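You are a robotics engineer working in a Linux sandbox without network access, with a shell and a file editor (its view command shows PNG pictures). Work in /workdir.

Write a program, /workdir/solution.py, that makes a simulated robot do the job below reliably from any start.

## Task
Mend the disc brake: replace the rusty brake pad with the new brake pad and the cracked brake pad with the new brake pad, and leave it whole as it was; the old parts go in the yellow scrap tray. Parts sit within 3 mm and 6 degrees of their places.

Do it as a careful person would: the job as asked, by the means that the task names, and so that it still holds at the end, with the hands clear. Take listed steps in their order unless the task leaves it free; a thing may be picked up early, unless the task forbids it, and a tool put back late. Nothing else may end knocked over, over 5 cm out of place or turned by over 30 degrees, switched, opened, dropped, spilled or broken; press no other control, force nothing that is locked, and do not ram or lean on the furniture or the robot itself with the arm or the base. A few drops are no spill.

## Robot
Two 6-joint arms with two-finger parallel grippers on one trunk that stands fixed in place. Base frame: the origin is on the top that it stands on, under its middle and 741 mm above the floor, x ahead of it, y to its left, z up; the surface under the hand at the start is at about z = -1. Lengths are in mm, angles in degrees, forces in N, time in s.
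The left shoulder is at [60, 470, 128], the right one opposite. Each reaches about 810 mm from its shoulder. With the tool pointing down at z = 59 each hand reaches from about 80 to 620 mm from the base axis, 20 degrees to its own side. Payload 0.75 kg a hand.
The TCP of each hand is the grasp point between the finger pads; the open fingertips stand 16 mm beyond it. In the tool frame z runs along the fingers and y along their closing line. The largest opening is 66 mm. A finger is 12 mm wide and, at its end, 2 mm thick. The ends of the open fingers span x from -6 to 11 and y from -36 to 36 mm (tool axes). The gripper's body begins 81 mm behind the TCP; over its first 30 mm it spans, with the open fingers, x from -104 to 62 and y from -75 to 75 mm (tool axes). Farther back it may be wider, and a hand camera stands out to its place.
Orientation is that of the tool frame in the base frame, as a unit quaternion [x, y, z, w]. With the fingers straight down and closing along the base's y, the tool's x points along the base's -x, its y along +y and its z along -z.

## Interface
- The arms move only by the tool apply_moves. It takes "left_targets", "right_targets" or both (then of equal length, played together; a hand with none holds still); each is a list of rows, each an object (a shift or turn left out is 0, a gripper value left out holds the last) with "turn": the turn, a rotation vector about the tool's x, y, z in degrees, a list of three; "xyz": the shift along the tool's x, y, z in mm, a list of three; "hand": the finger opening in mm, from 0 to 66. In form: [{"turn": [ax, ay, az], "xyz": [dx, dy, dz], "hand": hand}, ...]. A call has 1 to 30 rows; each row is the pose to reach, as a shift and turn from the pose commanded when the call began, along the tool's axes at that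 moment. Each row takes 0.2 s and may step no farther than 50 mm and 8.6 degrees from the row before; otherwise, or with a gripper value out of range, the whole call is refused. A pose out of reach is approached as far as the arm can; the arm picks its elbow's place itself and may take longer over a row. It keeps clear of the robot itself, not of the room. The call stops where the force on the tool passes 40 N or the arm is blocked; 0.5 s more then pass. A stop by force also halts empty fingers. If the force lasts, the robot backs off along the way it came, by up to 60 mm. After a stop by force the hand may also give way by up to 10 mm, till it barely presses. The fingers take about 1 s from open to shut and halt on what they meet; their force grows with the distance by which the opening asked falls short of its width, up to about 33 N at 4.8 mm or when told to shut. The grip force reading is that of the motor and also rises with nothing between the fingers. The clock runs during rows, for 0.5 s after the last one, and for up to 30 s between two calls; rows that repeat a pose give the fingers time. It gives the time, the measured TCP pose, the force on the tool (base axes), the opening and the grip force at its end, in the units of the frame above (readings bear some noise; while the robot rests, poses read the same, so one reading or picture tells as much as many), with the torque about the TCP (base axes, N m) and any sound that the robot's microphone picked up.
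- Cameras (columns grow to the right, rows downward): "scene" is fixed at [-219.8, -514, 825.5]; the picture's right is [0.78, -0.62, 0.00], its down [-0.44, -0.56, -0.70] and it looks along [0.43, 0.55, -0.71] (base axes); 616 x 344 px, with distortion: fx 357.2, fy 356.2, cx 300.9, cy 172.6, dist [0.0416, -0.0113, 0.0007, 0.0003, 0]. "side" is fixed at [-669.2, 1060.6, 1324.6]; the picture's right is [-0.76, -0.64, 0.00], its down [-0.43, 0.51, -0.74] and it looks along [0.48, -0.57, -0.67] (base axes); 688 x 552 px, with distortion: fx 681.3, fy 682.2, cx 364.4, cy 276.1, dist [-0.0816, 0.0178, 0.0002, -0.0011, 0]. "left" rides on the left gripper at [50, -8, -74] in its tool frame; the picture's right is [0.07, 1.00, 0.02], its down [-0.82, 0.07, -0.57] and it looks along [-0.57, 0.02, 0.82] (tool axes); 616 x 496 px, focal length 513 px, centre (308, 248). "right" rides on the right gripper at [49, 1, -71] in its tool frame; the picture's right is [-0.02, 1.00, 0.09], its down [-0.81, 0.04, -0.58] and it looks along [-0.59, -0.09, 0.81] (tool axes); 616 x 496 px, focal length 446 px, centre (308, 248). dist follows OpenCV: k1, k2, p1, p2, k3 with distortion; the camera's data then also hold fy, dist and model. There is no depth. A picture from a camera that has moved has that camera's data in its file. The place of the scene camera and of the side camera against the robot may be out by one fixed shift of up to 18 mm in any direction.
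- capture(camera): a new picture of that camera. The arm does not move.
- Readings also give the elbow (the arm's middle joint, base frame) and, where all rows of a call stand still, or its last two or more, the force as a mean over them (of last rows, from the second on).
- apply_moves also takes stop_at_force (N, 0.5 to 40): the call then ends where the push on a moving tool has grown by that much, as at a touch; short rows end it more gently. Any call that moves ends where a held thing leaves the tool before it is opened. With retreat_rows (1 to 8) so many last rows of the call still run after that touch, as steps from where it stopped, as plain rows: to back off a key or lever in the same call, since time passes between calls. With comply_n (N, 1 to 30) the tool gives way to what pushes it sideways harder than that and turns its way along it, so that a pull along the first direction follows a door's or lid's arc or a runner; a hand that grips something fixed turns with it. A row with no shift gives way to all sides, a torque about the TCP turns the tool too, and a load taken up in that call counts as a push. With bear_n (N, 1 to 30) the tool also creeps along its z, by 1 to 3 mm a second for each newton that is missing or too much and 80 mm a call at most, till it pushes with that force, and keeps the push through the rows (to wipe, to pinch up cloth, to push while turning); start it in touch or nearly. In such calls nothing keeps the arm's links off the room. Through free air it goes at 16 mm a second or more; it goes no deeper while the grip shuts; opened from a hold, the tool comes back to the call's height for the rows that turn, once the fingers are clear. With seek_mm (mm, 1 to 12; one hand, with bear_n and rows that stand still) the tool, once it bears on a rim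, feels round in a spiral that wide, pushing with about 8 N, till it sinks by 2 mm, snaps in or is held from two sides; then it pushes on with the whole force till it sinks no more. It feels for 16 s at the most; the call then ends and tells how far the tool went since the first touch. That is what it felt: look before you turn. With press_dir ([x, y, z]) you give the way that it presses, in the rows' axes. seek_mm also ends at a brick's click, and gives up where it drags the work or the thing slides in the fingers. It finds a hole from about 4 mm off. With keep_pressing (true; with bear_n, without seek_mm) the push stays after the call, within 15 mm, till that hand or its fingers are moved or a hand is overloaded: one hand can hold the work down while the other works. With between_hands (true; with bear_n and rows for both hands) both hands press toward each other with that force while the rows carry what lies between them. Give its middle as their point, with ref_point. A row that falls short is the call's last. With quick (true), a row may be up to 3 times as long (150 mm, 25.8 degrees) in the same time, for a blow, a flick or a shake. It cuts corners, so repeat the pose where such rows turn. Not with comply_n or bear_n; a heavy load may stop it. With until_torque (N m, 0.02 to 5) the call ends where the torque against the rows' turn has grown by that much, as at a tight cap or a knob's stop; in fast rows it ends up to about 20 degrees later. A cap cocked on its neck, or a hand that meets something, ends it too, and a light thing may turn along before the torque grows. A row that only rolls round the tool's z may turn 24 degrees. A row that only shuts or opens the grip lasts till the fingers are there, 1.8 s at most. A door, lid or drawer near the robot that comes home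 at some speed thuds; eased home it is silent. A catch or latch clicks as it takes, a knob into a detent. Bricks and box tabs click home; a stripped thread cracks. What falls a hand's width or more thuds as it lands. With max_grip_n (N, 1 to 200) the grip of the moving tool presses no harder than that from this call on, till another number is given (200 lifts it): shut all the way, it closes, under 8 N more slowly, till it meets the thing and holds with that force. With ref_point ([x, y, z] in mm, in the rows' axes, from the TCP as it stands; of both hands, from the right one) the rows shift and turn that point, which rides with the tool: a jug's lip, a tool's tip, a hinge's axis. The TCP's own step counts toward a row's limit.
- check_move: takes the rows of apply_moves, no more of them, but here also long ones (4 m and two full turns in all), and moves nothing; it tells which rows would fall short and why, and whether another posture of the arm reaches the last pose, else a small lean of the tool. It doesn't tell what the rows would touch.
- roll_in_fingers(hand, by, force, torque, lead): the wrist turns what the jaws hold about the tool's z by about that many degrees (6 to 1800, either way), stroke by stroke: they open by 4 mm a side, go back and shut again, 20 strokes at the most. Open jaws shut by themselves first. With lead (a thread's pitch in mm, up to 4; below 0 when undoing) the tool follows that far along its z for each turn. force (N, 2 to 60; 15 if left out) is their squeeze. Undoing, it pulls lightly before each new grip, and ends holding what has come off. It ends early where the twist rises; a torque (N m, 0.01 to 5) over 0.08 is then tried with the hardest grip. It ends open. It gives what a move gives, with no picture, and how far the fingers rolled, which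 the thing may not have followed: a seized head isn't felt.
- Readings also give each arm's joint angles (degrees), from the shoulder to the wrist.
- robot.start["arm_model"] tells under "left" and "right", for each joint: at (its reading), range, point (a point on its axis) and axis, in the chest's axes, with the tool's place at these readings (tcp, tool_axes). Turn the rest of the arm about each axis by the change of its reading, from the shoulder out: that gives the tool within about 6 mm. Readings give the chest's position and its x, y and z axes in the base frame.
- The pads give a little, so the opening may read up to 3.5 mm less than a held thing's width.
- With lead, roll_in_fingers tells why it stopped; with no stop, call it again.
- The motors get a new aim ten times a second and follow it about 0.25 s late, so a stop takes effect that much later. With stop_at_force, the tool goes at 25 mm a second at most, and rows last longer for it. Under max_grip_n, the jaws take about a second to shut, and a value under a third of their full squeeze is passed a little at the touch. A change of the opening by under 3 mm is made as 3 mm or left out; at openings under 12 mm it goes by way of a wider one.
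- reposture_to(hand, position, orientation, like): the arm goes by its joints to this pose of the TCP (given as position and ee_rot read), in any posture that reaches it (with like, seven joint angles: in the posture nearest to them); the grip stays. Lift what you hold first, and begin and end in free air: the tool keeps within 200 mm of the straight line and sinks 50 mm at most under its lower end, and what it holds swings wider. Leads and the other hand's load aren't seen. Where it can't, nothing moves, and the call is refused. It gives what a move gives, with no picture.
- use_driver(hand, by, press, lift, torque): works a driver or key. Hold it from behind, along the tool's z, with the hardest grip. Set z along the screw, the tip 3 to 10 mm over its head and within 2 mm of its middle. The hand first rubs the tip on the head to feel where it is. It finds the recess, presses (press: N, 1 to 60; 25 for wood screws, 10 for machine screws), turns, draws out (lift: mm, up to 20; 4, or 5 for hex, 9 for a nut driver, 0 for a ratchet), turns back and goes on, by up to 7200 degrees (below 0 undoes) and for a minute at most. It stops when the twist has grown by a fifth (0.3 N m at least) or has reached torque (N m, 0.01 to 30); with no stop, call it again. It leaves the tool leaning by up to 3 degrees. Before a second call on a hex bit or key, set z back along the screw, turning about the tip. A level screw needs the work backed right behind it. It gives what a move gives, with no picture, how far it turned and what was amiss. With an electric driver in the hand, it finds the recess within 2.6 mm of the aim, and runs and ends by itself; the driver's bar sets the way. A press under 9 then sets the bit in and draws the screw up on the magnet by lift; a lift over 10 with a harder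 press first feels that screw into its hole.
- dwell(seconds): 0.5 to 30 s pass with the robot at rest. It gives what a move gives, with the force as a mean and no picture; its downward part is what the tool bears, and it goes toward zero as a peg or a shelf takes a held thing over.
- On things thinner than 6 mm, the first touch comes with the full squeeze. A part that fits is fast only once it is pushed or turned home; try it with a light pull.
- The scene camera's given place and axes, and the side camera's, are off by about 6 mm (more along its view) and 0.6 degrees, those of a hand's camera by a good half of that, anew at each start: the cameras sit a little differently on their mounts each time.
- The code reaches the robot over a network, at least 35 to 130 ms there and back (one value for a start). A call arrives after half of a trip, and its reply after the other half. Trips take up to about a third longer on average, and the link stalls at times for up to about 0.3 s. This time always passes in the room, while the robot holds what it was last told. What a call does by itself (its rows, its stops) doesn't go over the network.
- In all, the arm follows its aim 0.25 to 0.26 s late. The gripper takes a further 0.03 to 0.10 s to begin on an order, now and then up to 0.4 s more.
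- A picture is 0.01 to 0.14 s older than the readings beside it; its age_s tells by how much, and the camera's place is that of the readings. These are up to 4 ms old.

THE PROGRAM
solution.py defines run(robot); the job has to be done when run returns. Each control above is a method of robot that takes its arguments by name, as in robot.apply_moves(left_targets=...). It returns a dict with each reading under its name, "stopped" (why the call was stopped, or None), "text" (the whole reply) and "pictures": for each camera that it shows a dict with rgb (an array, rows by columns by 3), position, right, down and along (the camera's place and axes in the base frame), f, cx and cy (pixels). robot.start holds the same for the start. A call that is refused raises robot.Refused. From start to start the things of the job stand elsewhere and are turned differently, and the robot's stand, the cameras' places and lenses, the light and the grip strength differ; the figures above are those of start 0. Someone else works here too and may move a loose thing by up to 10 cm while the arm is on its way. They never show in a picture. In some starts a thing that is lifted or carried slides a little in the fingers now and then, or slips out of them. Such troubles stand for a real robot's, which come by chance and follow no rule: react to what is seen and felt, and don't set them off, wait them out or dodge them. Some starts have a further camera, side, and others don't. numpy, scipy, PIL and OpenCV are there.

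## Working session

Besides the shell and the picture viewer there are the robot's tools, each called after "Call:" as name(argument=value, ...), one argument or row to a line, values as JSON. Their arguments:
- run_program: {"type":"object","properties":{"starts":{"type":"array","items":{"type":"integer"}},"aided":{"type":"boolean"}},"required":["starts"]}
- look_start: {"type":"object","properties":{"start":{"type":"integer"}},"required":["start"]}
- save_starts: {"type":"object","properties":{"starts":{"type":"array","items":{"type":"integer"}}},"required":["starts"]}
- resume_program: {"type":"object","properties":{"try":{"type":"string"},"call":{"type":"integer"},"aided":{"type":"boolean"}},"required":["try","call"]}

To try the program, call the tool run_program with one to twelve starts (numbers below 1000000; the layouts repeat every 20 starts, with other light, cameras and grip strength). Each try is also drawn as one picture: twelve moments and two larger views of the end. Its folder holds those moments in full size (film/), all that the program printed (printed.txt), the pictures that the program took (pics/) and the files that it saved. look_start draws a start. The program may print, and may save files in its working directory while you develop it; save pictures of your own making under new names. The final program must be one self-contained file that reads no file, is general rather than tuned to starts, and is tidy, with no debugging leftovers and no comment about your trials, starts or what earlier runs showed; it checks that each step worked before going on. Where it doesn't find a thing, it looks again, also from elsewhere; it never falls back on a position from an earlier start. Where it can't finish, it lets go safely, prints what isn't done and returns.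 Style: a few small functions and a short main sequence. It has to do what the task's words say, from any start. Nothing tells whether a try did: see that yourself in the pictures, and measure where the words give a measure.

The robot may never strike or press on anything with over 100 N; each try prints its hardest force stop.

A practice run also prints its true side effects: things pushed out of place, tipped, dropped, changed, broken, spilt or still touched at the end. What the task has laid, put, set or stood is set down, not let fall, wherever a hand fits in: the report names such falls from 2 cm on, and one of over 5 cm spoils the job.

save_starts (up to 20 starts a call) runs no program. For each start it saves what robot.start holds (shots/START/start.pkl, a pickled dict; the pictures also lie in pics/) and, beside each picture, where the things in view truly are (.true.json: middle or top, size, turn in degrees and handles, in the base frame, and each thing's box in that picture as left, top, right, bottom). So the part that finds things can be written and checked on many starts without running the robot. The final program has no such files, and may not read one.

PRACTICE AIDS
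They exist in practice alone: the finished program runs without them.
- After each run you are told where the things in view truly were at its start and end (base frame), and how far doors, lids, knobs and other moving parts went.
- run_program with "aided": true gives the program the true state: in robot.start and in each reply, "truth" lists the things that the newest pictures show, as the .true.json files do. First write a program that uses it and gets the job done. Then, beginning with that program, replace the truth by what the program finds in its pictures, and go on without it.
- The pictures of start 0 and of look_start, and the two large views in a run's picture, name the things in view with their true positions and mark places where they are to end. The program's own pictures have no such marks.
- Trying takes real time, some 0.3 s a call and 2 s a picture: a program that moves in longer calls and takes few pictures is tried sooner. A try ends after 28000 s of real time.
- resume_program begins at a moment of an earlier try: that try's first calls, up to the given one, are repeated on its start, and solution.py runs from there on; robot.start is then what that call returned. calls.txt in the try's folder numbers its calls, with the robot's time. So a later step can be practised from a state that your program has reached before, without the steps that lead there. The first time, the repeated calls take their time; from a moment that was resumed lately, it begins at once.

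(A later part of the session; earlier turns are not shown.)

```bash
cd /workdir && sed -n 1,330p solution.py
```

```text
"""Mends a disc brake: cover off, pin out, old pads to the tray, new pads in, pin in, cover on.

Poses are 4 x 4 matrices, lengths mm, angles degrees. The brake's frame has its origin in the middle
of the caliper's top, x along the pin from head to tip, and z up.
"""
import contextlib
import functools
import time

import cv2
import numpy as np
from scipy.optimize import least_squares
from scipy.spatial import ConvexHull
from scipy.spatial.transform import Rotation

inv, norm = np.linalg.inv, np.linalg.norm


# ---------------------------------------------------------------- poses

def pose(shift=(0, 0, 0), turn=(0, 0, 0)):
    T = np.eye(4)
    T[:3, :3] = cv2.Rodrigues(np.radians(np.array(turn, float)))[0]
    T[:3, 3] = shift
    return T


def at(x=0, y=0, z=0):
    return pose((x, y, z))


def rot(x=0, y=0, z=0):
    return pose(turn=(x, y, z))


def six(T):
    """Shift and rotation vector of a pose."""
    return np.r_[T[:3, 3], Rotation.from_matrix(T[:3, :3]).as_rotvec(degrees=True)]


def unsix(v):
    return pose(v[:3], v[3:])


def apply(T, points):
    return np.asarray(points, float) @ T[:3, :3].T + T[:3, 3]


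def unit(v):
    return v / np.maximum(norm(v, axis=-1, keepdims=True), 1e-9)


def middle(T):
    return T[:3, 3]


def bearing(v):
    return np.degrees(np.arctan2(v[1], v[0]))


def gap(A, B):
    """The distance and the angle between two poses."""
    step = six(inv(A) @ B)
    return norm(step[:3]), norm(step[3:])


def moved(T, point):
    return at(*point - middle(T)) @ T


def between(A, B, pace, turn):
    """Poses that lead from one pose to another, in steps of at most that length and angle."""
    n, step = int(max(np.divide(gap(A, B), (pace, turn)))) + 1, six(inv(A) @ B)
    return [A @ unsix(step * k / n) for k in range(1, n + 1)]


def wrapped(angle):
    return (angle + 180) % 360 - 180


# ---------------------------------------------------------------- shapes

class Shape:
    """Convex solids with points along their edges. Blanks only hide things.

    Lines are (points, normal) drawn on faces; one with a null normal is the gleam along a polished rod.
    """

    def __init__(self, solids, blanks=(), lines=(), scale=1.0, step=1.5, seams=True):
        self.planes, corners, edges = [], [], []
        for k, solid in enumerate([*solids, *blanks]):
            hull = ConvexHull(np.array(solid, float) * scale)
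            self.planes.append(np.unique(hull.equations.round(5), axis=0))
            if k < len(solids):
                for a, b in ((a, b) for a, near in enumerate(hull.neighbors) for b in near if a < b):
                    na, nb = hull.equations[[a, b], :3]
                    if na @ nb < 0.9999:
                        edges.append((*np.intersect1d(hull.simplices[a], hull.simplices[b]) + len(corners), na, nb))
                corners += list(hull.points)
        for line, normal in lines:
            edges += [(len(corners) + i, len(corners) + i + 1, normal, normal) for i in range(len(line) - 1)]
            corners += list(np.array(line, float) * scale)
        self.corners = np.array(corners)
        rows = []
        for i, j, na, nb in edges:
            a, b = self.corners[i], self.corners[j]
            n = int(np.clip(round(norm(b - a) / step), 1, 45))
            rows += [np.r_[a + (b - a) * t, unit(b - a), na, nb] for t in (np.arange(n) + 0.5) / n]
        rows = np.array(rows)
        self.points, self.ways, self.na, self.nb = np.split(rows if seams else rows[self.holds(rows[:, :3]) < 2], 4, axis=1)
        bend = (self.na * self.nb).sum(1)
        self.sharp, self.gleams = (bend < 0.88) | (bend > 0.9999), ~self.na.any(1)

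    def entries(self, eye, points):
        """For each solid, the share of the way from the eye to each point at which it is met (inf if not)."""
        shares = np.full((len(self.planes), len(points)), np.inf)
        for row, planes in zip(shares, self.planes):
            slope = (points - eye) @ planes[:, :3].T + 1e-9
            t = -(planes[:, :3] @ eye + planes[:, 3]) / slope
            first = np.where(slope < 0, t, 0).max(1, initial=0)
            np.copyto(row, first, where=first < np.where(slope > 0, t, 1).min(1, initial=1))
        return shares

    def hides(self, eye, points):
        return (self.entries(eye, points) < 1).any(0)

    def holds(self, points):
        """For each point, in how many of the solids it lies."""
        return sum((points @ planes[:, :3].T + planes[:, 3] < 0.05).all(1) for planes in self.planes)

    def outline(self, eye):
        """Indices of the edge points that show from the eye."""
        to_eye = unit(eye - self.points)
        a, b = (self.na * to_eye).sum(1) > 0, (self.nb * to_eye).sum(1) > 0
        i = np.flatnonzero((a ^ b) | (a & b & self.sharp) | self.gleams)
        return i[~self.hides(eye, self.points[i] + 0.6 * to_eye[i] + 0.05 * (self.na[i] + self.nb[i]))]


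def box(x, y, z):
    """Corners of a box; each span is a pair, or one number for a half width."""
    x, y, z = (s if np.ndim(s) else (-s, s) for s in (x, y, z))
    return [(a, b, c) for a in x for b in y for c in z]


def slab(x, half):
    """A prism along x, from the half of its (y, z) profile."""
    return [(a, s * y, z) for a in x for s in (-1, 1) for y, z in half]


def rod(x, radius, y=0.0, z=0.0, sides=20):
    """A prism or cone along x, with a corner on top."""
    angles = np.arange(sides) * 2 * np.pi / sides
    return [(a, y + r * np.sin(t), z + r * np.cos(t)) for a, r in zip(x, np.broadcast_to(radius, len(x))) for t in angles]


def square(x, y, z):
    """The outline of a level rectangle, as a line of a Shape."""
    return [(-x, -y, z), (x, -y, z), (x, y, z), (-x, y, z), (-x, -y, z)], (0, 0, 1)


@functools.lru_cache
def finger_shapes(opening):
    """The fingers in the tool frame: their outline as the hand's camera sees it, and their bulk."""
    def pair(points):
        return [(np.array(points) + [0, opening / 2, 0]) * [1, s, 1] for s in (-1, 1)]

    rim = [(-13.75, 2.88, -25), (-1.36, 0, 16), (8.6, 0, 16), (8.6, 1.5, 16), (17.32, 18.04, -25)]
    middle = box((-14.7, 18.6), (2, 19), (-25,))
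    bulk = [middle + box((-2.2, 9.4), (-0.7, 2.2), (16.7,)), middle + box((-24, 21.5), (4.5, 31), (-42, -62)),
            box((10, 22.3), (4.5, 30), (-37.5, -60))]
    return (Shape([], lines=[(line, (0.6, 0, -0.8)) for line in pair(rim)], step=0.5),
            Shape([solid for points in bulk for solid in pair(points)], step=10))


def caliper_shape(s):
    """The caliper with its disc and base plate."""
    body = slab((-40.7, 40.7), [(50.4, 0), (60, -10), (60, -36.1), (38.5, -52.7)])
    plate = box(67.6, 140, (-136, -127.2))
    disc = slab((-4.9, 4.9), [(108.2 * np.cos(t), 108.2 * (np.sin(t) - 1)) for t in np.radians(np.arange(0, 90, 6))])
    pistons = [rod((k * 40.7, k * 49.5), 21.8, z=-26.9, sides=32) for k in (-1, 1)]
    bosses = [rod((k * 25, k * 34.8), 8.7, z=9.5) for k in (-1, 1)]
    bolts = [rod((-45, -40.7), 7, k * 47.5, -24, 8) for k in (-1, 1)]
    rails = [box(19, (k * 28.5, k * 32), (0, 4)) for k in (-1, 1)]
    bracket, nipple, hub = box((47, 55), 45, (-127.2, -20)), box((27, 35), (-52.5, -44.5), (0, 11.5)), rod((-30, 0), 58, 0, -126, 12)
    window = [([(k * 20.5, -27.5, 0), (k * 20.5, 27.5, 0)], (0, 0, 1)) for k in (-1, 1)]
    return Shape([body, plate, disc, *pistons, *bosses], [*bolts, *rails, bracket, nipple, hub], window, s)


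def cover_shape(s):
    return Shape([box(23.6, 35.6, (0, 33))], lines=[square(21.2, 14.8, 33), (square(21.2, 33.2, 0)[0], (0, 0, -1))], scale=s)


def pin_shape(s):
    head, neck = rod((-59.6, -44.1), 7.8, z=9.5), rod((-44.1, -34.8), 4.3, z=9.5)
    shaft = [(x, 0, 9.5) for x in np.linspace(-34, 38.7, 5)], (0, 0, 0)
    return Shape([head, neck], lines=[shaft], scale=s, step=0.5)


def pad_shape(s):
    x = (-19.73, -15.26)
    tab = slab(x, [(10.7, -2.3), (10.7, 50.8), (7.8, 54.9)])
    back = slab(x, [(25.4, -1.3), (27.3, -3.2), (27.3, -38.5), (25.4, -40.5)])
    lining = box((x[1], -5.6), 26.4, (-39.5, -5.4))
    hole = [([(a, y, z + 8.6) for y, z, _ in square(3.9, 3.9, 0)[0]], (k, 0, 0)) for a, k in zip(x, (-1, 1))]
    groove = [([(-5.6, y, -39.5), (-5.6, y, -5.4)], (1, 0, 0)) for y in (-0.8, 0.8)]
    return Shape([tab, back, lining], lines=hole + groove, scale=s, step=1.0, seams=False)


# ---------------------------------------------------------------- fitting shapes to pictures

GLEAM = 1.5  # the gleam on the pin's shaft lies this far over its axis, and is twice as wide


class View:
    """A picture, free of distortion, with its camera's pose and the screens [(shape, pose)] that stand in it."""

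    def __init__(self, picture):
        self.f, self.centre = picture["f"], np.array([picture["cx"] - 0.5, picture["cy"] - 0.5])
        self.rgb = np.ascontiguousarray(picture["rgb"], np.uint8)
        if "dist" in picture:
            lens = np.array([[self.f, 0, self.centre[0]], [0, self.f, self.centre[1]], [0, 0, 1]])
            given = lens * [1, picture.get("fy", self.f) / self.f, 1]
            self.rgb = cv2.undistort(self.rgb, given, np.array(picture["dist"], float), None, lens)
        self.pose, self.screens = at(*picture["position"]), []
        self.pose[:3, :3] = Rotation.from_matrix(np.c_[picture["right"], picture["down"], picture["along"]]).as_matrix()
        self.size = np.array(self.rgb.shape[1::-1])
        self.smooth = np.sqrt(cv2.GaussianBlur(self.rgb.astype(np.float32), (0, 0), 0.8) + 8) * 16
        self.grain = 0.5 + float(np.median(norm(self.smooth[:, 2:] - self.smooth[:, :-2], axis=2))) / 2
        self.maps = {}

    def project(self, points):
        points = (points - middle(self.pose)) @ self.pose[:3, :3]
        return points[..., :2] / np.maximum(points[..., 2:], 1) * self.f + self.centre

    def rays(self, pixels, depth):
        """The points that pixels show at a depth."""
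        return apply(self.pose, np.c_[(np.reshape(pixels, (-1, 2)) - self.centre) / self.f, np.ones(np.size(pixels) // 2)] * depth)

    def cast(self, pixels, height):
        """Where the rays through pixels come down to a height."""
        eye = self.pose[2, 3]
        return self.rays(pixels, (eye - height) / np.maximum(eye - self.rays(pixels, 1)[:, 2:], 0.05))

    def sample(self, pixels):
        return cv2.remap(self.smooth, pixels.astype(np.float32), None, cv2.INTER_LINEAR, borderMode=cv2.BORDER_REPLICATE)

    def hidden(self, points, screens):
        behind = np.zeros(len(points), bool)
        for shape, T in screens:
            behind[~behind] = shape.hides(apply(inv(T), middle(self.pose)), apply(inv(T), points[~behind]))
        return behind

    def clear(self, screens):
        """The mask of what lies beside some screens."""
        grid = np.mgrid[2:self.size[0]:4, 2:self.size[1]:4].T
        hidden = self.hidden(self.rays(grid, 1500), screens).reshape(grid.shape[:2]).astype(np.uint8)
        return cv2.resize(cv2.dilate(hidden, None), self.size.tolist()) == 0

    def outline(self, parts, X, screens=(), margin=-4):
        """The visible edge points of parts [(shape, pose)] of a body at X, in its frame, their directions, and which gleam."""
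        found, eye = [], middle(self.pose)
        for k, (shape, T) in enumerate(parts):
            i = shape.outline(apply(inv(X @ T), eye))
            points = apply(X @ T, shape.points[i]) + np.outer(shape.gleams[i], (0, 0, GLEAM))
            pixels = self.project(points)
            keep = (pixels > -margin).all(1) & (pixels < self.size - 1 + margin).all(1)
            others = [(s, X @ U) for n, (s, U) in enumerate(parts) if n != k]
            keep[keep] = ~self.hidden((points + 0.6 * unit(eye - points))[keep], [*others, *screens, *self.screens])
            found.append((apply(inv(X), points[keep]), shape.ways[i[keep]] @ T[:3, :3].T, shape.gleams[i[keep]]))
        return [np.concatenate(column) for column in zip(*found)]

    def normals(self, X, points, ways):
        along = unit(self.project(apply(X, points + 0.2 * ways)) - self.project(apply(X, points)))
        return along[:, ::-1] * [1, -1]

    def crossings(self, pixels, normals, reach, flanks):
        """Where edges, or bright ridges with flanks so far off, cross each normal, and how clear they are (0 to 1)."""
        t = np.arange(-reach - 2, reach + 3.0)
        line = pixels[:, None] + t[None, :, None] * normals[:, None]
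        side = (normals[:, ::-1] * [1, -1])[:, None]
        a, b, c = (self.sample(line + k * side) for k in (-2, 0, 2))
        mean = (a + b + c) / 3
        g = norm(mean[:, 2:] - mean[:, :-2], axis=2) / 2
        if flanks.any():
            beside = np.maximum(*(self.sample(line + k * (flanks[:, None] * normals)[:, None]).min(2) for k in (-1, 1)))
            g[flanks > 0] = (mean.min(2) - beside)[flanks > 0, 1:-1] / 2
        lo, mid, hi = g[:, :-2], g[:, 1:-1], g[:, 2:]
        clear = np.maximum(mid - 0.8 * self.grain - norm(a - c, axis=2)[:, 2:-2] / 4, 0) * ((mid >= lo) & (mid > hi))
        return t[2:-2] + np.clip(0.5 * (hi - lo) / np.maximum(2 * mid - lo - hi, 1e-3), -1, 1), clear / (clear + 1.5 * self.grain)

    def edge_maps(self, cell):
        """For eight directions, how near each cell of the picture is to an edge of that direction."""
        if cell not in self.maps:
            soft = cv2.GaussianBlur(self.smooth, (0, 0), 0.9)
            gy, gx = np.gradient(soft, axis=(0, 1))
            maps = []
            for t in np.arange(8) * np.pi / 8:
                g = norm(gx * np.cos(t) + gy * np.sin(t), axis=2) - 2 * norm(gy * np.cos(t) - gx * np.sin(t), axis=2)
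                g = np.maximum(g - 0.3 * self.grain, 0).astype(np.float32)
                g = cv2.dilate(g / (g + 1.5 * self.grain), np.ones((cell | 1, cell | 1), np.uint8))
                maps.append(cv2.GaussianBlur(g, (0, 0), 0.6 * cell)[::cell, ::cell])
            self.maps[cell] = np.array(maps) - 0.7 * np.mean(maps, axis=0)
        return self.maps[cell]

    def matches(self, X, points, ways, cell, r, weights=1.0, shift=0):
        """How well an outline at X, less a shift in pixels, meets the edges when slid by up to r cells each way."""
        every = len(points) // 250 + 1
        points, ways, maps = points[::every], ways[::every], self.edge_maps(cell) * weights
        turns = np.round(bearing(self.normals(X, points, ways).T) / 22.5).astype(int) % 8
        cells = np.round((self.project(apply(X, points)) - shift) / cell).astype(int)
        cells = np.clip(cells, -r - 1, np.array(maps.shape[:0:-1]) + r) + r + 1
        padded, n = np.pad(maps, ((0,), (2 * r + 1,), (2 * r + 1,))), 2 * r + 1
        return every * sum((padded[t, v:v + n, u:u + n] for t, (u, v) in zip(turns, cells)), np.zeros((n, n), np.float32))


class Fit:
    """The pose of a body, drawn from a guess onto the edges in some views.

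    spread is the guess's uncertainty along and about the axes of pivot, by default the base's at the body's middle.
    """

    def __init__(self, views, parts, guess, spread, pivot=None, screens=()):
        self.views, self.parts, self.screens = views, parts, screens
        self.pivot = at(*apply(guess @ parts[0][1], parts[0][0].corners.mean(0))) if pivot is None else pivot
        self.body, self.spread = inv(self.pivot) @ guess, np.array(spread, float)
        self.change, self.score, self.share, self.count = np.zeros(6), -1e9, 0.0, 0

    def placed(self, change):
        return self.pivot @ unsix(change * self.spread) @ self.body
```

View /workdir/runs/059_start169/film.png

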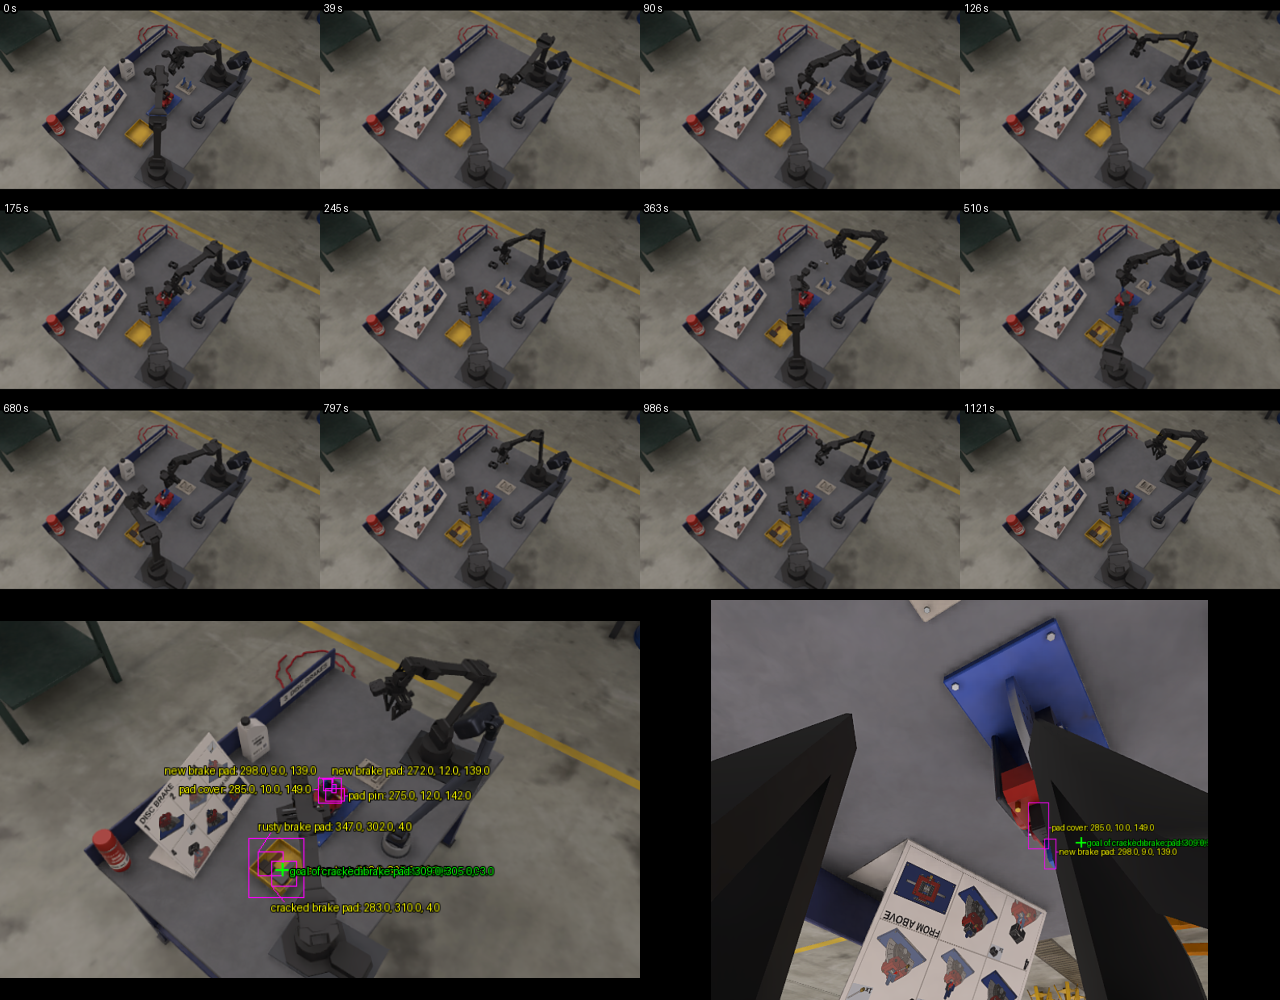

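```bash
cd /workdir && sed -n 330,690p solution.py
```

```text
    @property
    def pose(self):
        return self.placed(self.change)

    def slopes(self, view, change, points):
        pixels = view.project(apply(self.placed(change), points))
        moved = [view.project(apply(self.placed(change + 0.01 * e), points)) for e in np.eye(6)]
        return pixels, (np.stack(moved, axis=2) - pixels[..., None]) / 0.01

    def refine(self, change=None, widths=(5, 3, 2, 1.2, 0.8)):
        """Descends from one start, and keeps the result if it is the best so far."""
        change = self.change if change is None else change
        for k, width in enumerate(widths):
            X, rows = self.placed(change), []
            if k % 2 == 0:
                outlines = [view.outline(self.parts, X, self.screens) for view in self.views]
            for view, (points, ways, gleams) in zip(self.views, outlines):
                if len(points) > 11:
                    normals, (pixels, slopes) = view.normals(X, points, ways), self.slopes(view, change, points)
                    flanks = gleams * (0.5 + GLEAM * view.f / norm(apply(X, points) - middle(view.pose), axis=1))
                    rows.append((np.einsum("nc,nck->nk", normals, slopes), *view.crossings(pixels, normals, int(3 * width + 2), flanks)))
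            if not rows:
                return self
            (slopes, where, clear), step = map(np.vstack, zip(*rows)), np.zeros(6)
            for _ in range(8):
                pull = clear * np.exp(-0.5 * ((where - (slopes @ step)[:, None]) / width) ** 2)
                weight = pull.max(1) / (1 + width ** 2)
                misses = (pull * where).sum(1) / (pull.sum(1) + 1e-9)
                step = np.linalg.solve(slopes.T @ (slopes * weight[:, None]) + np.eye(6), slopes.T @ (weight * misses) - change)
            change = change + step
        score = (pull.max(1) - 0.12).sum() - 2 * change @ change
        if score > self.score:
            self.change, self.score, self.count, self.share = change, score, len(pull), (pull.max(1) > 0.2).mean()
        return self

    def slide(self, change, cell, weights=1.0):
        """Slides one outline over the first view, whose cells have weights; gives the two best matches as (match, change)."""
        view, X = self.views[0], self.placed(change)
        points, ways, _ = view.outline(self.parts, X, self.screens, margin=20)
        if len(points) < 12:
            return
        pixels, slopes = self.slopes(view, change, points)
        slope = slopes.mean(0)
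        r = int(np.clip(2.5 * norm(slope, axis=1).max(), 6, 150) / cell)
        match = view.matches(X, points, ways, cell, r, weights, slope @ change)
        for _ in range(2):
            (v, u), best = np.unravel_index(match.argmax(), match.shape), change
            for _ in range(2):
                now = view.project(apply(self.placed(best), points)).mean(0) - pixels.mean(0)
                best = best + np.linalg.pinv(slope, 0.02) @ (np.array([u - r, v - r]) * cell - slope @ change - now)
            yield match[v, u] - 0.5 * best @ best, best
            match[max(v - 3, 0):v + 4, max(u - 3, 0):u + 5] = -1e9

    def search(self, tries=8, starts=4, cell=3):
        """Slides the outlines of several likely poses over the first view, and refines the best matches."""
        changes = [np.zeros(6), *np.random.default_rng(0).normal(size=(tries - 1, 6)) * 0.9]
        matches = sorted((match for change in changes for match in self.slide(change, cell)), key=lambda m: -m[0])
        for _, change in matches[:starts]:
            self.refine(change, (7, 5, 3, 2, 1.2, 0.8))
        return self.refine()


# ---------------------------------------------------------------- the arms

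DOWN, UP = rot(y=180), np.array([0, 0, 1.0])
OPEN = 66.0
UPPER_ARM, FOREARM, HAND, REACH, CHEST_RADIUS = (59.55, 300.0), 300.0, 199.8, 598, 130
JOINT_RANGE = np.array([(-170, 170), (-98, 66), (30, 157), (-170, 170), (12, 122), (-170, 170)])
STIFFNESS = np.array([1.3, 4.2, 3.9, 1.2, 1.3, 0.3])  # N m per degree
STICK = np.array([0.05, 0.05, 0.07, 0.12, 0.1, 0.25])  # smaller errors of a joint are left alone
SLACK = np.array([33, 7])  # so many mm or degrees of lead with no force to match: the robot has dropped the command


class Trouble(Exception):
    """A step did not work out."""


class Astray(Trouble):
    """A part is not where this hand can take it."""


def aim(x, y, z, heading, tilt):
    """A pose of the tool whose fingers point down, tilted toward a heading, with the camera behind them."""
    return at(x, y, z) @ rot(z=heading) @ rot(y=-tilt) @ DOWN


class Arm:
    """Moves one soft arm. Joint angles are as read; offsets and trim turn them into true poses of the tool."""

    def __init__(self, robot, side):
        self.robot, self.side = robot, side
        self.chest = np.round(robot.start["chest position"])
        self.shoulder = self.chest + robot.start["arm_model"][side]["point"][1]
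        self.offsets, self.trim, self.snapped = np.zeros(6), at(), False
        self.lag = np.outer((-1, 1), (0.3, 0.6, 0.5, 0.2, 0.25, 0.3))  # the command's lead, going back and forth
        self.command = self.read(robot.start)

    def read(self, reply):
        T = at(*reply[self.side + "_position"])
        T[:3, :3] = Rotation.from_quat(reply[self.side + "_ee_rot"]).as_matrix()
        self.reply, self.q, self.opening = reply, self.inverse(T), reply[self.side + "_grip_width"]
        self.force, self.snapped = np.array(reply[self.side + "_force"]), self.snapped or "snap" in str(reply.get("heard"))
        return T

    def elbow(self, q):
        return pose(self.shoulder, (0, 0, q[0])) @ rot(y=q[1]) @ pose((UPPER_ARM[0], 0, UPPER_ARM[1]), (0, q[2], 0))

    def forward(self, q):
        return self.elbow(q) @ pose((0, 0, FOREARM), (0, 0, q[3])) @ rot(y=q[4]) @ pose((0, 0, HAND), (0, 0, q[5]))

    def inverse(self, T):
        x, y, z = apply(T, (0, 0, -HAND)) - self.shoulder
        a, b, crook = norm(UPPER_ARM), FOREARM, np.arctan2(*UPPER_ARM)
        d = np.clip(norm((x, y, z)), 10, a + b - 1e-6)
        lift = np.arctan2(np.hypot(x, y), z) - np.arccos((d * d + a * a - b * b) / (2 * a * d)) - crook
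        q = np.degrees([np.arctan2(y, x), lift, np.arccos((d * d - a * a - b * b) / (2 * a * b)) + crook])
        R = inv(rot(z=q[0]) @ rot(y=q[1] + q[2])) @ T
        wrist = np.arctan2([R[1, 2], np.hypot(R[0, 2], R[1, 2]), R[2, 1]], [R[0, 2], R[2, 2], -R[2, 0]])
        return np.r_[q, np.degrees(wrist)]

    def tool(self, q):
        return self.forward(q + self.offsets) @ self.trim

    def joints(self, T):
        return self.inverse(T @ inv(self.trim)) - self.offsets

    @property
    def pose(self):
        return self.tool(self.q)

    def room(self, *poses):
        """The least that any joint has left to its limit, or the wrist to the chest, at these poses.

        Beyond the arm's reach, the lean that the tool needs counts against it.
        """
        q, wrists = np.array([self.joints(T) for T in poses]), np.array([apply(T, (0, 0, -HAND)) for T in poses])
        leans = np.degrees(np.maximum(norm(wrists - self.shoulder, axis=1) - REACH, 0) / HAND)
        q[:, 2] = np.maximum(q[:, 2], JOINT_RANGE[2, 0] - leans)
        return min((q - JOINT_RANGE[:, 0]).min(), (JOINT_RANGE[:, 1] - q).min(), norm(wrists - self.chest, axis=1).min() - CHEST_RADIUS)

    def nearest(self, point, ahead=30):
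        """The nearest point at the same height that the tool can well be held over, at least so far ahead of the shoulder."""
        way = np.maximum(point - self.shoulder, (ahead, -999, -999)) * (1, 1, 0)
        return np.r_[self.shoulder[:2], point[2]] + unit(way) * np.clip(norm(way), 210, 600)

    def wind_up(self, q, force):
        """How far the joints' commands must lead for the tool to push with this force."""
        levers = np.array([middle(self.tool(q + 0.1 * e) - self.tool(q)) for e in np.eye(6)]) / np.radians(0.1) / 1000
        return levers @ force / STIFFNESS

    def send(self, path, hand=None):
        """Commands a path of joint angles; False if the robot stopped early."""
        poses = [self.command]
        for q in path:
            poses += between(poses[-1], self.forward(q), 45, 8)
        for first in range(1, len(poses), 20):
            chunk = poses[first:first + 20]
            steps = [six(inv(self.command) @ T).tolist() for T in chunk]
            rows = [{"xyz": s[:3], "turn": s[3:], **({} if hand is None else {"hand": float(hand)})} for s in steps]
            try:
                reply = self.robot.apply_moves(**{self.side + "_targets": rows})
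            except self.robot.Refused as refusal:
                raise Trouble(f"a move of the {self.side} arm was refused") from refusal
            reached = self.read(reply)
            slack = gap(chunk[-1], self.forward(self.q - self.wind_up(self.q, self.force)))
            if reply["stopped"] or (slack > SLACK).any():
                self.command = reached
                return False
            self.command = chunk[-1]
        return True

    def near(self, T):
        """Joint angles within their ranges that put the tool at the place of a pose, turned as much like it as can be."""
        way = middle(T) - self.shoulder
        outward = unit(np.cross(T[:3, 2] if T[:3, 2] @ way > 0 else -UP, way))
        leaning = (self.joints(pose(middle(T), outward * angle) @ at(*-middle(T)) @ T) for angle in range(0, 90, 2))
        q = next((q for q in leaning if q[2] > JOINT_RANGE[2, 0] and q[4] < JOINT_RANGE[4, 1]), None)
        if q is None:
            raise Trouble(f"the {self.side} arm does not reach")
        for _ in range(6):
            free, q = q, np.clip(q, *(JOINT_RANGE + (-3, 3)).T)
            if (q == free).all():
                break
            q = q + wrapped(self.joints(moved(self.tool(q), middle(T))) - q)
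        return np.clip(q, *(JOINT_RANGE + (-3, 3)).T)

    def glide(self, goal, pace=30.0, via=(), force=None, hand=None, urge=0.0):
        """Goes to a pose, with each joint's command led against its friction and a force.

        On a way through other poses, it backs off from where it is stopped.
        """
        start, stops = self.q, [self.pose, *via, goal]
        path = [self.near(T) for leg in zip(stops, stops[1:]) for T in between(*leg, pace, 7)]
        way, commands = np.zeros(6), []
        for before, q in zip([start, *path], path):
            way = np.clip(way + (q - before) / STICK, -1, 1)
            lead = self.lag.mean(0) + way ** 3 * (np.ptp(self.lag, axis=0) / 2 + urge)
            commands.append(q + lead + (0 if force is None else self.wind_up(q, force)))
        went = self.send(commands, hand)
        if via and not went:
            self.send(commands[:norm(path - self.q, axis=1).argmin()][:-7:-1])
        if went and force is None:
            for j in np.flatnonzero((abs(way) == 1) & ((len(path) > 1) | (way * (self.q - start) > 0.1))):
                miss = np.clip((commands[-1] - self.q)[j] - self.lag[int(way[j] > 0), j], -0.6, 0.6)
                self.lag[:, j] += miss * np.array((0.2, 0.45) if way[j] > 0 else (0.45, 0.2))
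            self.lag = np.sort(self.lag, axis=0)
        return went

    def go(self, goal, within=0.7, pace=30.0, via=(), hand=None, point=(0, 0, 0), loose=(0, 0, 0)):
        """Goes through free air as near to a pose as it can, and corrects until a point of the tool is there.

        An error along the direction loose counts less.
        """
        goal, urge, loose = self.tool(self.near(goal)), np.zeros(6), np.array(loose)
        for k in range(12):
            before = self.joints(goal) - self.q
            if not self.glide(goal, pace, () if k else via, hand=hand, urge=urge):
                raise Trouble(f"the {self.side} arm was stopped")
            stuck = (abs(before) > STICK) & ((self.joints(goal) - self.q) * np.sign(before) > 0.6 * abs(before))
            urge = np.where(stuck, np.minimum(urge + 0.07, 0.4), 0)
            off = apply(self.pose, point) - apply(goal, point)
            if max(norm(off - 0.6 * loose * (off @ loose)), 0.9 * gap(goal, self.pose)[1]) < within * (1 + 0.06 * k):
                break

    def travel(self, goal, height=0.0, within=6.0, hand=None):
        """Goes to a pose by rising, crossing and turning at no less than a height, and sinking."""
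        height = max(height, self.pose[2, 3], goal[2, 3])
        places = [self.nearest((*T[:2, 3], height), -200) for T in np.linspace(self.pose, goal, 5)]
        ends = [q + wrapped(self.near(moved(self.tool(q), place)) - q) for q, place in zip((self.q, self.near(goal)), places[::4])]
        turns = np.clip(np.linspace(*ends, 5), *JOINT_RANGE.T)
        self.go(goal, within, 35, [moved(self.tool(q), place) for q, place in zip(turns, places)], hand)

    def rest(self, hand=None, rows=1):
        """Stays where it is, with no strain on the joints."""
        self.send([self.q + self.lag.mean(0)] * rows, hand)

    def fingers(self, opening):
        self.rest(opening, 5)

    def shove(self, way, length, most, step=5.0, start=None):
        """Goes along a line against what resists it, with no more force than most, or until it snaps in; returns how far it got."""
        start = self.pose if start is None else start
        reach = done = middle(self.pose - start) @ way
        stalls, self.snapped = 0, False
        while done < length - 1 and stalls < 2 and not self.snapped:
            give = middle(self.tool(self.q + self.wind_up(self.q, way)) - self.pose) @ way
            ahead = min(done + step, length)
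            reach = min(max(reach, done) + step, ahead + most * give)
            force = max(reach - ahead, 0) / give
            self.glide(at(*way * ahead) @ start, step / 2 + 0.1, force=way * force)
            gain = middle(self.pose - start) @ way - done
            done += gain
            reach = done if gain > 3 * step else reach  # it has come free
            stalls += force > most - 0.01 and gain < 0.5
        self.rest()
        return done

    def sink(self, goal, depth):
        """Feels its way down to a pose from so far above it."""
        if self.shove(-UP, depth, 3, 7, at(z=depth) @ goal) < depth - 3:
            raise Trouble(f"something is in the way of the {self.side} hand")


# ---------------------------------------------------------------- colours

# least and most hue (degrees), saturation, and brightness against the bench
RED, BLUE = ((-55, 30), (0.45, 1), (0.3, 9)), ((195, 260), (0.35, 1), (0.3, 9))
YELLOW, BRASS = ((31, 70), (0.5, 1), (0.4, 9)), ((24, 65), (0.35, 1), (0.3, 9))
RUST = (5, 31), (0.38, 1), (0.1, 9)
GREY, DARK = ((-60, 300), (0, 0.3), (0, 1.35)), ((-60, 300), (0, 0.3), (0, 0.83))


@functools.lru_cache(4)
def coloured(view, colour):
    """The mask of a colour in a view, whose greyish parts give the white balance; screens are left out."""
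    rgb = cv2.GaussianBlur(view.rgb.astype(np.float32), (0, 0), 1.0) + 1
    clear = view.clear(view.screens)
    grey = rgb[clear & (rgb.min(2) > 0.7 * rgb.max(2))]
    hsv = cv2.cvtColor(rgb / (np.median(grey, axis=0) if len(grey) else 120), cv2.COLOR_RGB2HSV)
    hsv[..., 0] = (hsv[..., 0] + 60) % 360 - 60
    return cv2.inRange(hsv, *np.array(colour, np.float32).T.copy()) * clear


def overlap(view, part, X, screens):
    """How well the coloured solids of a part at X cover the patch of that colour round it (0 to 1).

    Grey is all around, so for a grey part it counts instead that it is not seen edge-on.
    """
    corners = view.project(apply(X, part.shape.corners))
    (left, top), (right, bottom) = np.clip([corners.min(0) - 8, corners.max(0) + 8], 0, view.size).astype(int)
    pixels = np.mgrid[left:right:2, top:bottom:2].reshape(2, -1).T
    eye, points = middle(view.pose), view.rays(pixels, 1500)
    shares = part.shape.entries(apply(inv(X), eye), apply(inv(X), points))
    expected = (shares.min(0) < 1) & (shares.argmin(0) < part.tinted)
    expected &= ~view.hidden(eye + (points - eye) * shares.min(0, initial=1)[:, None], [*screens, *view.screens])
    seen = coloured(view, part.colour)[pixels[:, 1], pixels[:, 0]] > 0
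    lack = max(1400 * (view.f / 2 / norm(part.centre(X) - eye)) ** 2 - (shares.min(0) < 1).sum(), 0)
    astray = lack if part.colour in (GREY, DARK) else (seen & ~expected & ~view.hidden(points, screens)).sum()
    return (expected & seen).sum() / (expected.sum() + 0.6 * astray + 10)


def merit(fit, part, doubt=0.0):
    """How surely a fit shows a part, by its edges and its colour; 0 if either is too weak for the doubt (0 to 1) that it is there."""
    fill = max(overlap(view, part, fit.pose, fit.screens) for view in fit.views)
    sure = fill > 0.15 + 0.3 * doubt and fit.share > part.faint + (part.crisp - part.faint) * doubt and fit.count > 190
    return sure * max(fit.score, 0) * fit.share * fill


def blobs(view, colour, height, width, screens=()):
    """The outlines of patches of a colour that are roughly so wide at a height, likeliest first."""
    found = []
    for contour in cv2.findContours(coloured(view, colour) * view.clear(screens), cv2.RETR_EXTERNAL, cv2.CHAIN_APPROX_NONE)[0]:
        points = view.cast(contour, height)
        size = np.sqrt(cv2.contourArea(points[:, :2].astype(np.float32))) / width
        if 0.3 < size < 2.5 and (abs(points.mean(0)[:2] - (300, 0)) < (330, 620)).all():
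            found.append((abs(np.log(size)), points))
    return [points for _, points in sorted(found, key=lambda f: f[0])]


# ---------------------------------------------------------------- hands and parts

PINCH = at(-3.6, 0, -12)  # from the middle of the fingertips to the tool's frame
POCKET = Shape([box(70, 70, (-20, 27))], step=100)  # a rack may hide so much of a standing pad
GRIPPER = Shape([box(25, 75, (-111, -81)), box((-104, 62), 20, (-111, -81)), box((40, 68), 25, (-81, -66)),
                 box(35, 35, (-220, -111)), box((-116, -58), 27, (-138, -90))], step=10)
SLEEVE = Shape([box(30, 30, (100, FOREARM + 30))], step=25)
TRUNK = Shape([apply(at(-8) @ rot(y=-90), rod((-20, 55, 120), (56, 56, 45), sides=10)),
               apply(rot(y=-108), rod((60, 600), 36, sides=10)),
               *[apply(at(60, y) @ rot(y=-90), rod((-20, 180), 80, sides=8)) for y in (-470, 470)]], step=100)


class Hand(Arm):
    """An arm with its camera, whose place on the gripper is measured from the fingers' outline."""

    def __init__(self, robot, side):
        super().__init__(robot, side)
        view = View(robot.start["pictures"][side])
        fit = Fit([view], [(finger_shapes(self.opening)[0], at())], self.pose, (2, 2, 4, 0.25, 0.25, 0.25), view.pose)
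        for change in np.random.default_rng(0).normal(size=(200, 6)) * (1.7, 1.7, 1.7, 0, 0, 0):
            fit.refine(change, (12, 8, 5, 3, 2, 1.2, 0.8))
        fit.refine()
        self.bracket, self.camera = inv(self.pose) @ view.pose, inv(fit.pose) @ view.pose
        self.load = self.held = None  # the part in hand, and its pose in the tool's frame
        self.grip, self.width, self.setbacks = None, 0, 0  # how that part was taken, and how often that has failed since

    def view(self):
        time.sleep(0.3)
        view = View(self.robot.capture(camera=self.side)["pictures"][self.side])
        self.q = self.inverse(view.pose @ inv(self.bracket))
        return self.mounted(view)

    def mounted(self, view):
        view.pose, view.screens = self.pose @ self.camera, self.screens()
        return view

    def screens(self):
        """The fingers and what they hold, as (shape, pose)."""
        return [(finger_shapes(self.opening)[1], self.pose)] + ([(self.load.shape, self.pose @ self.held)] if self.load else [])

    def heading(self, point):
```

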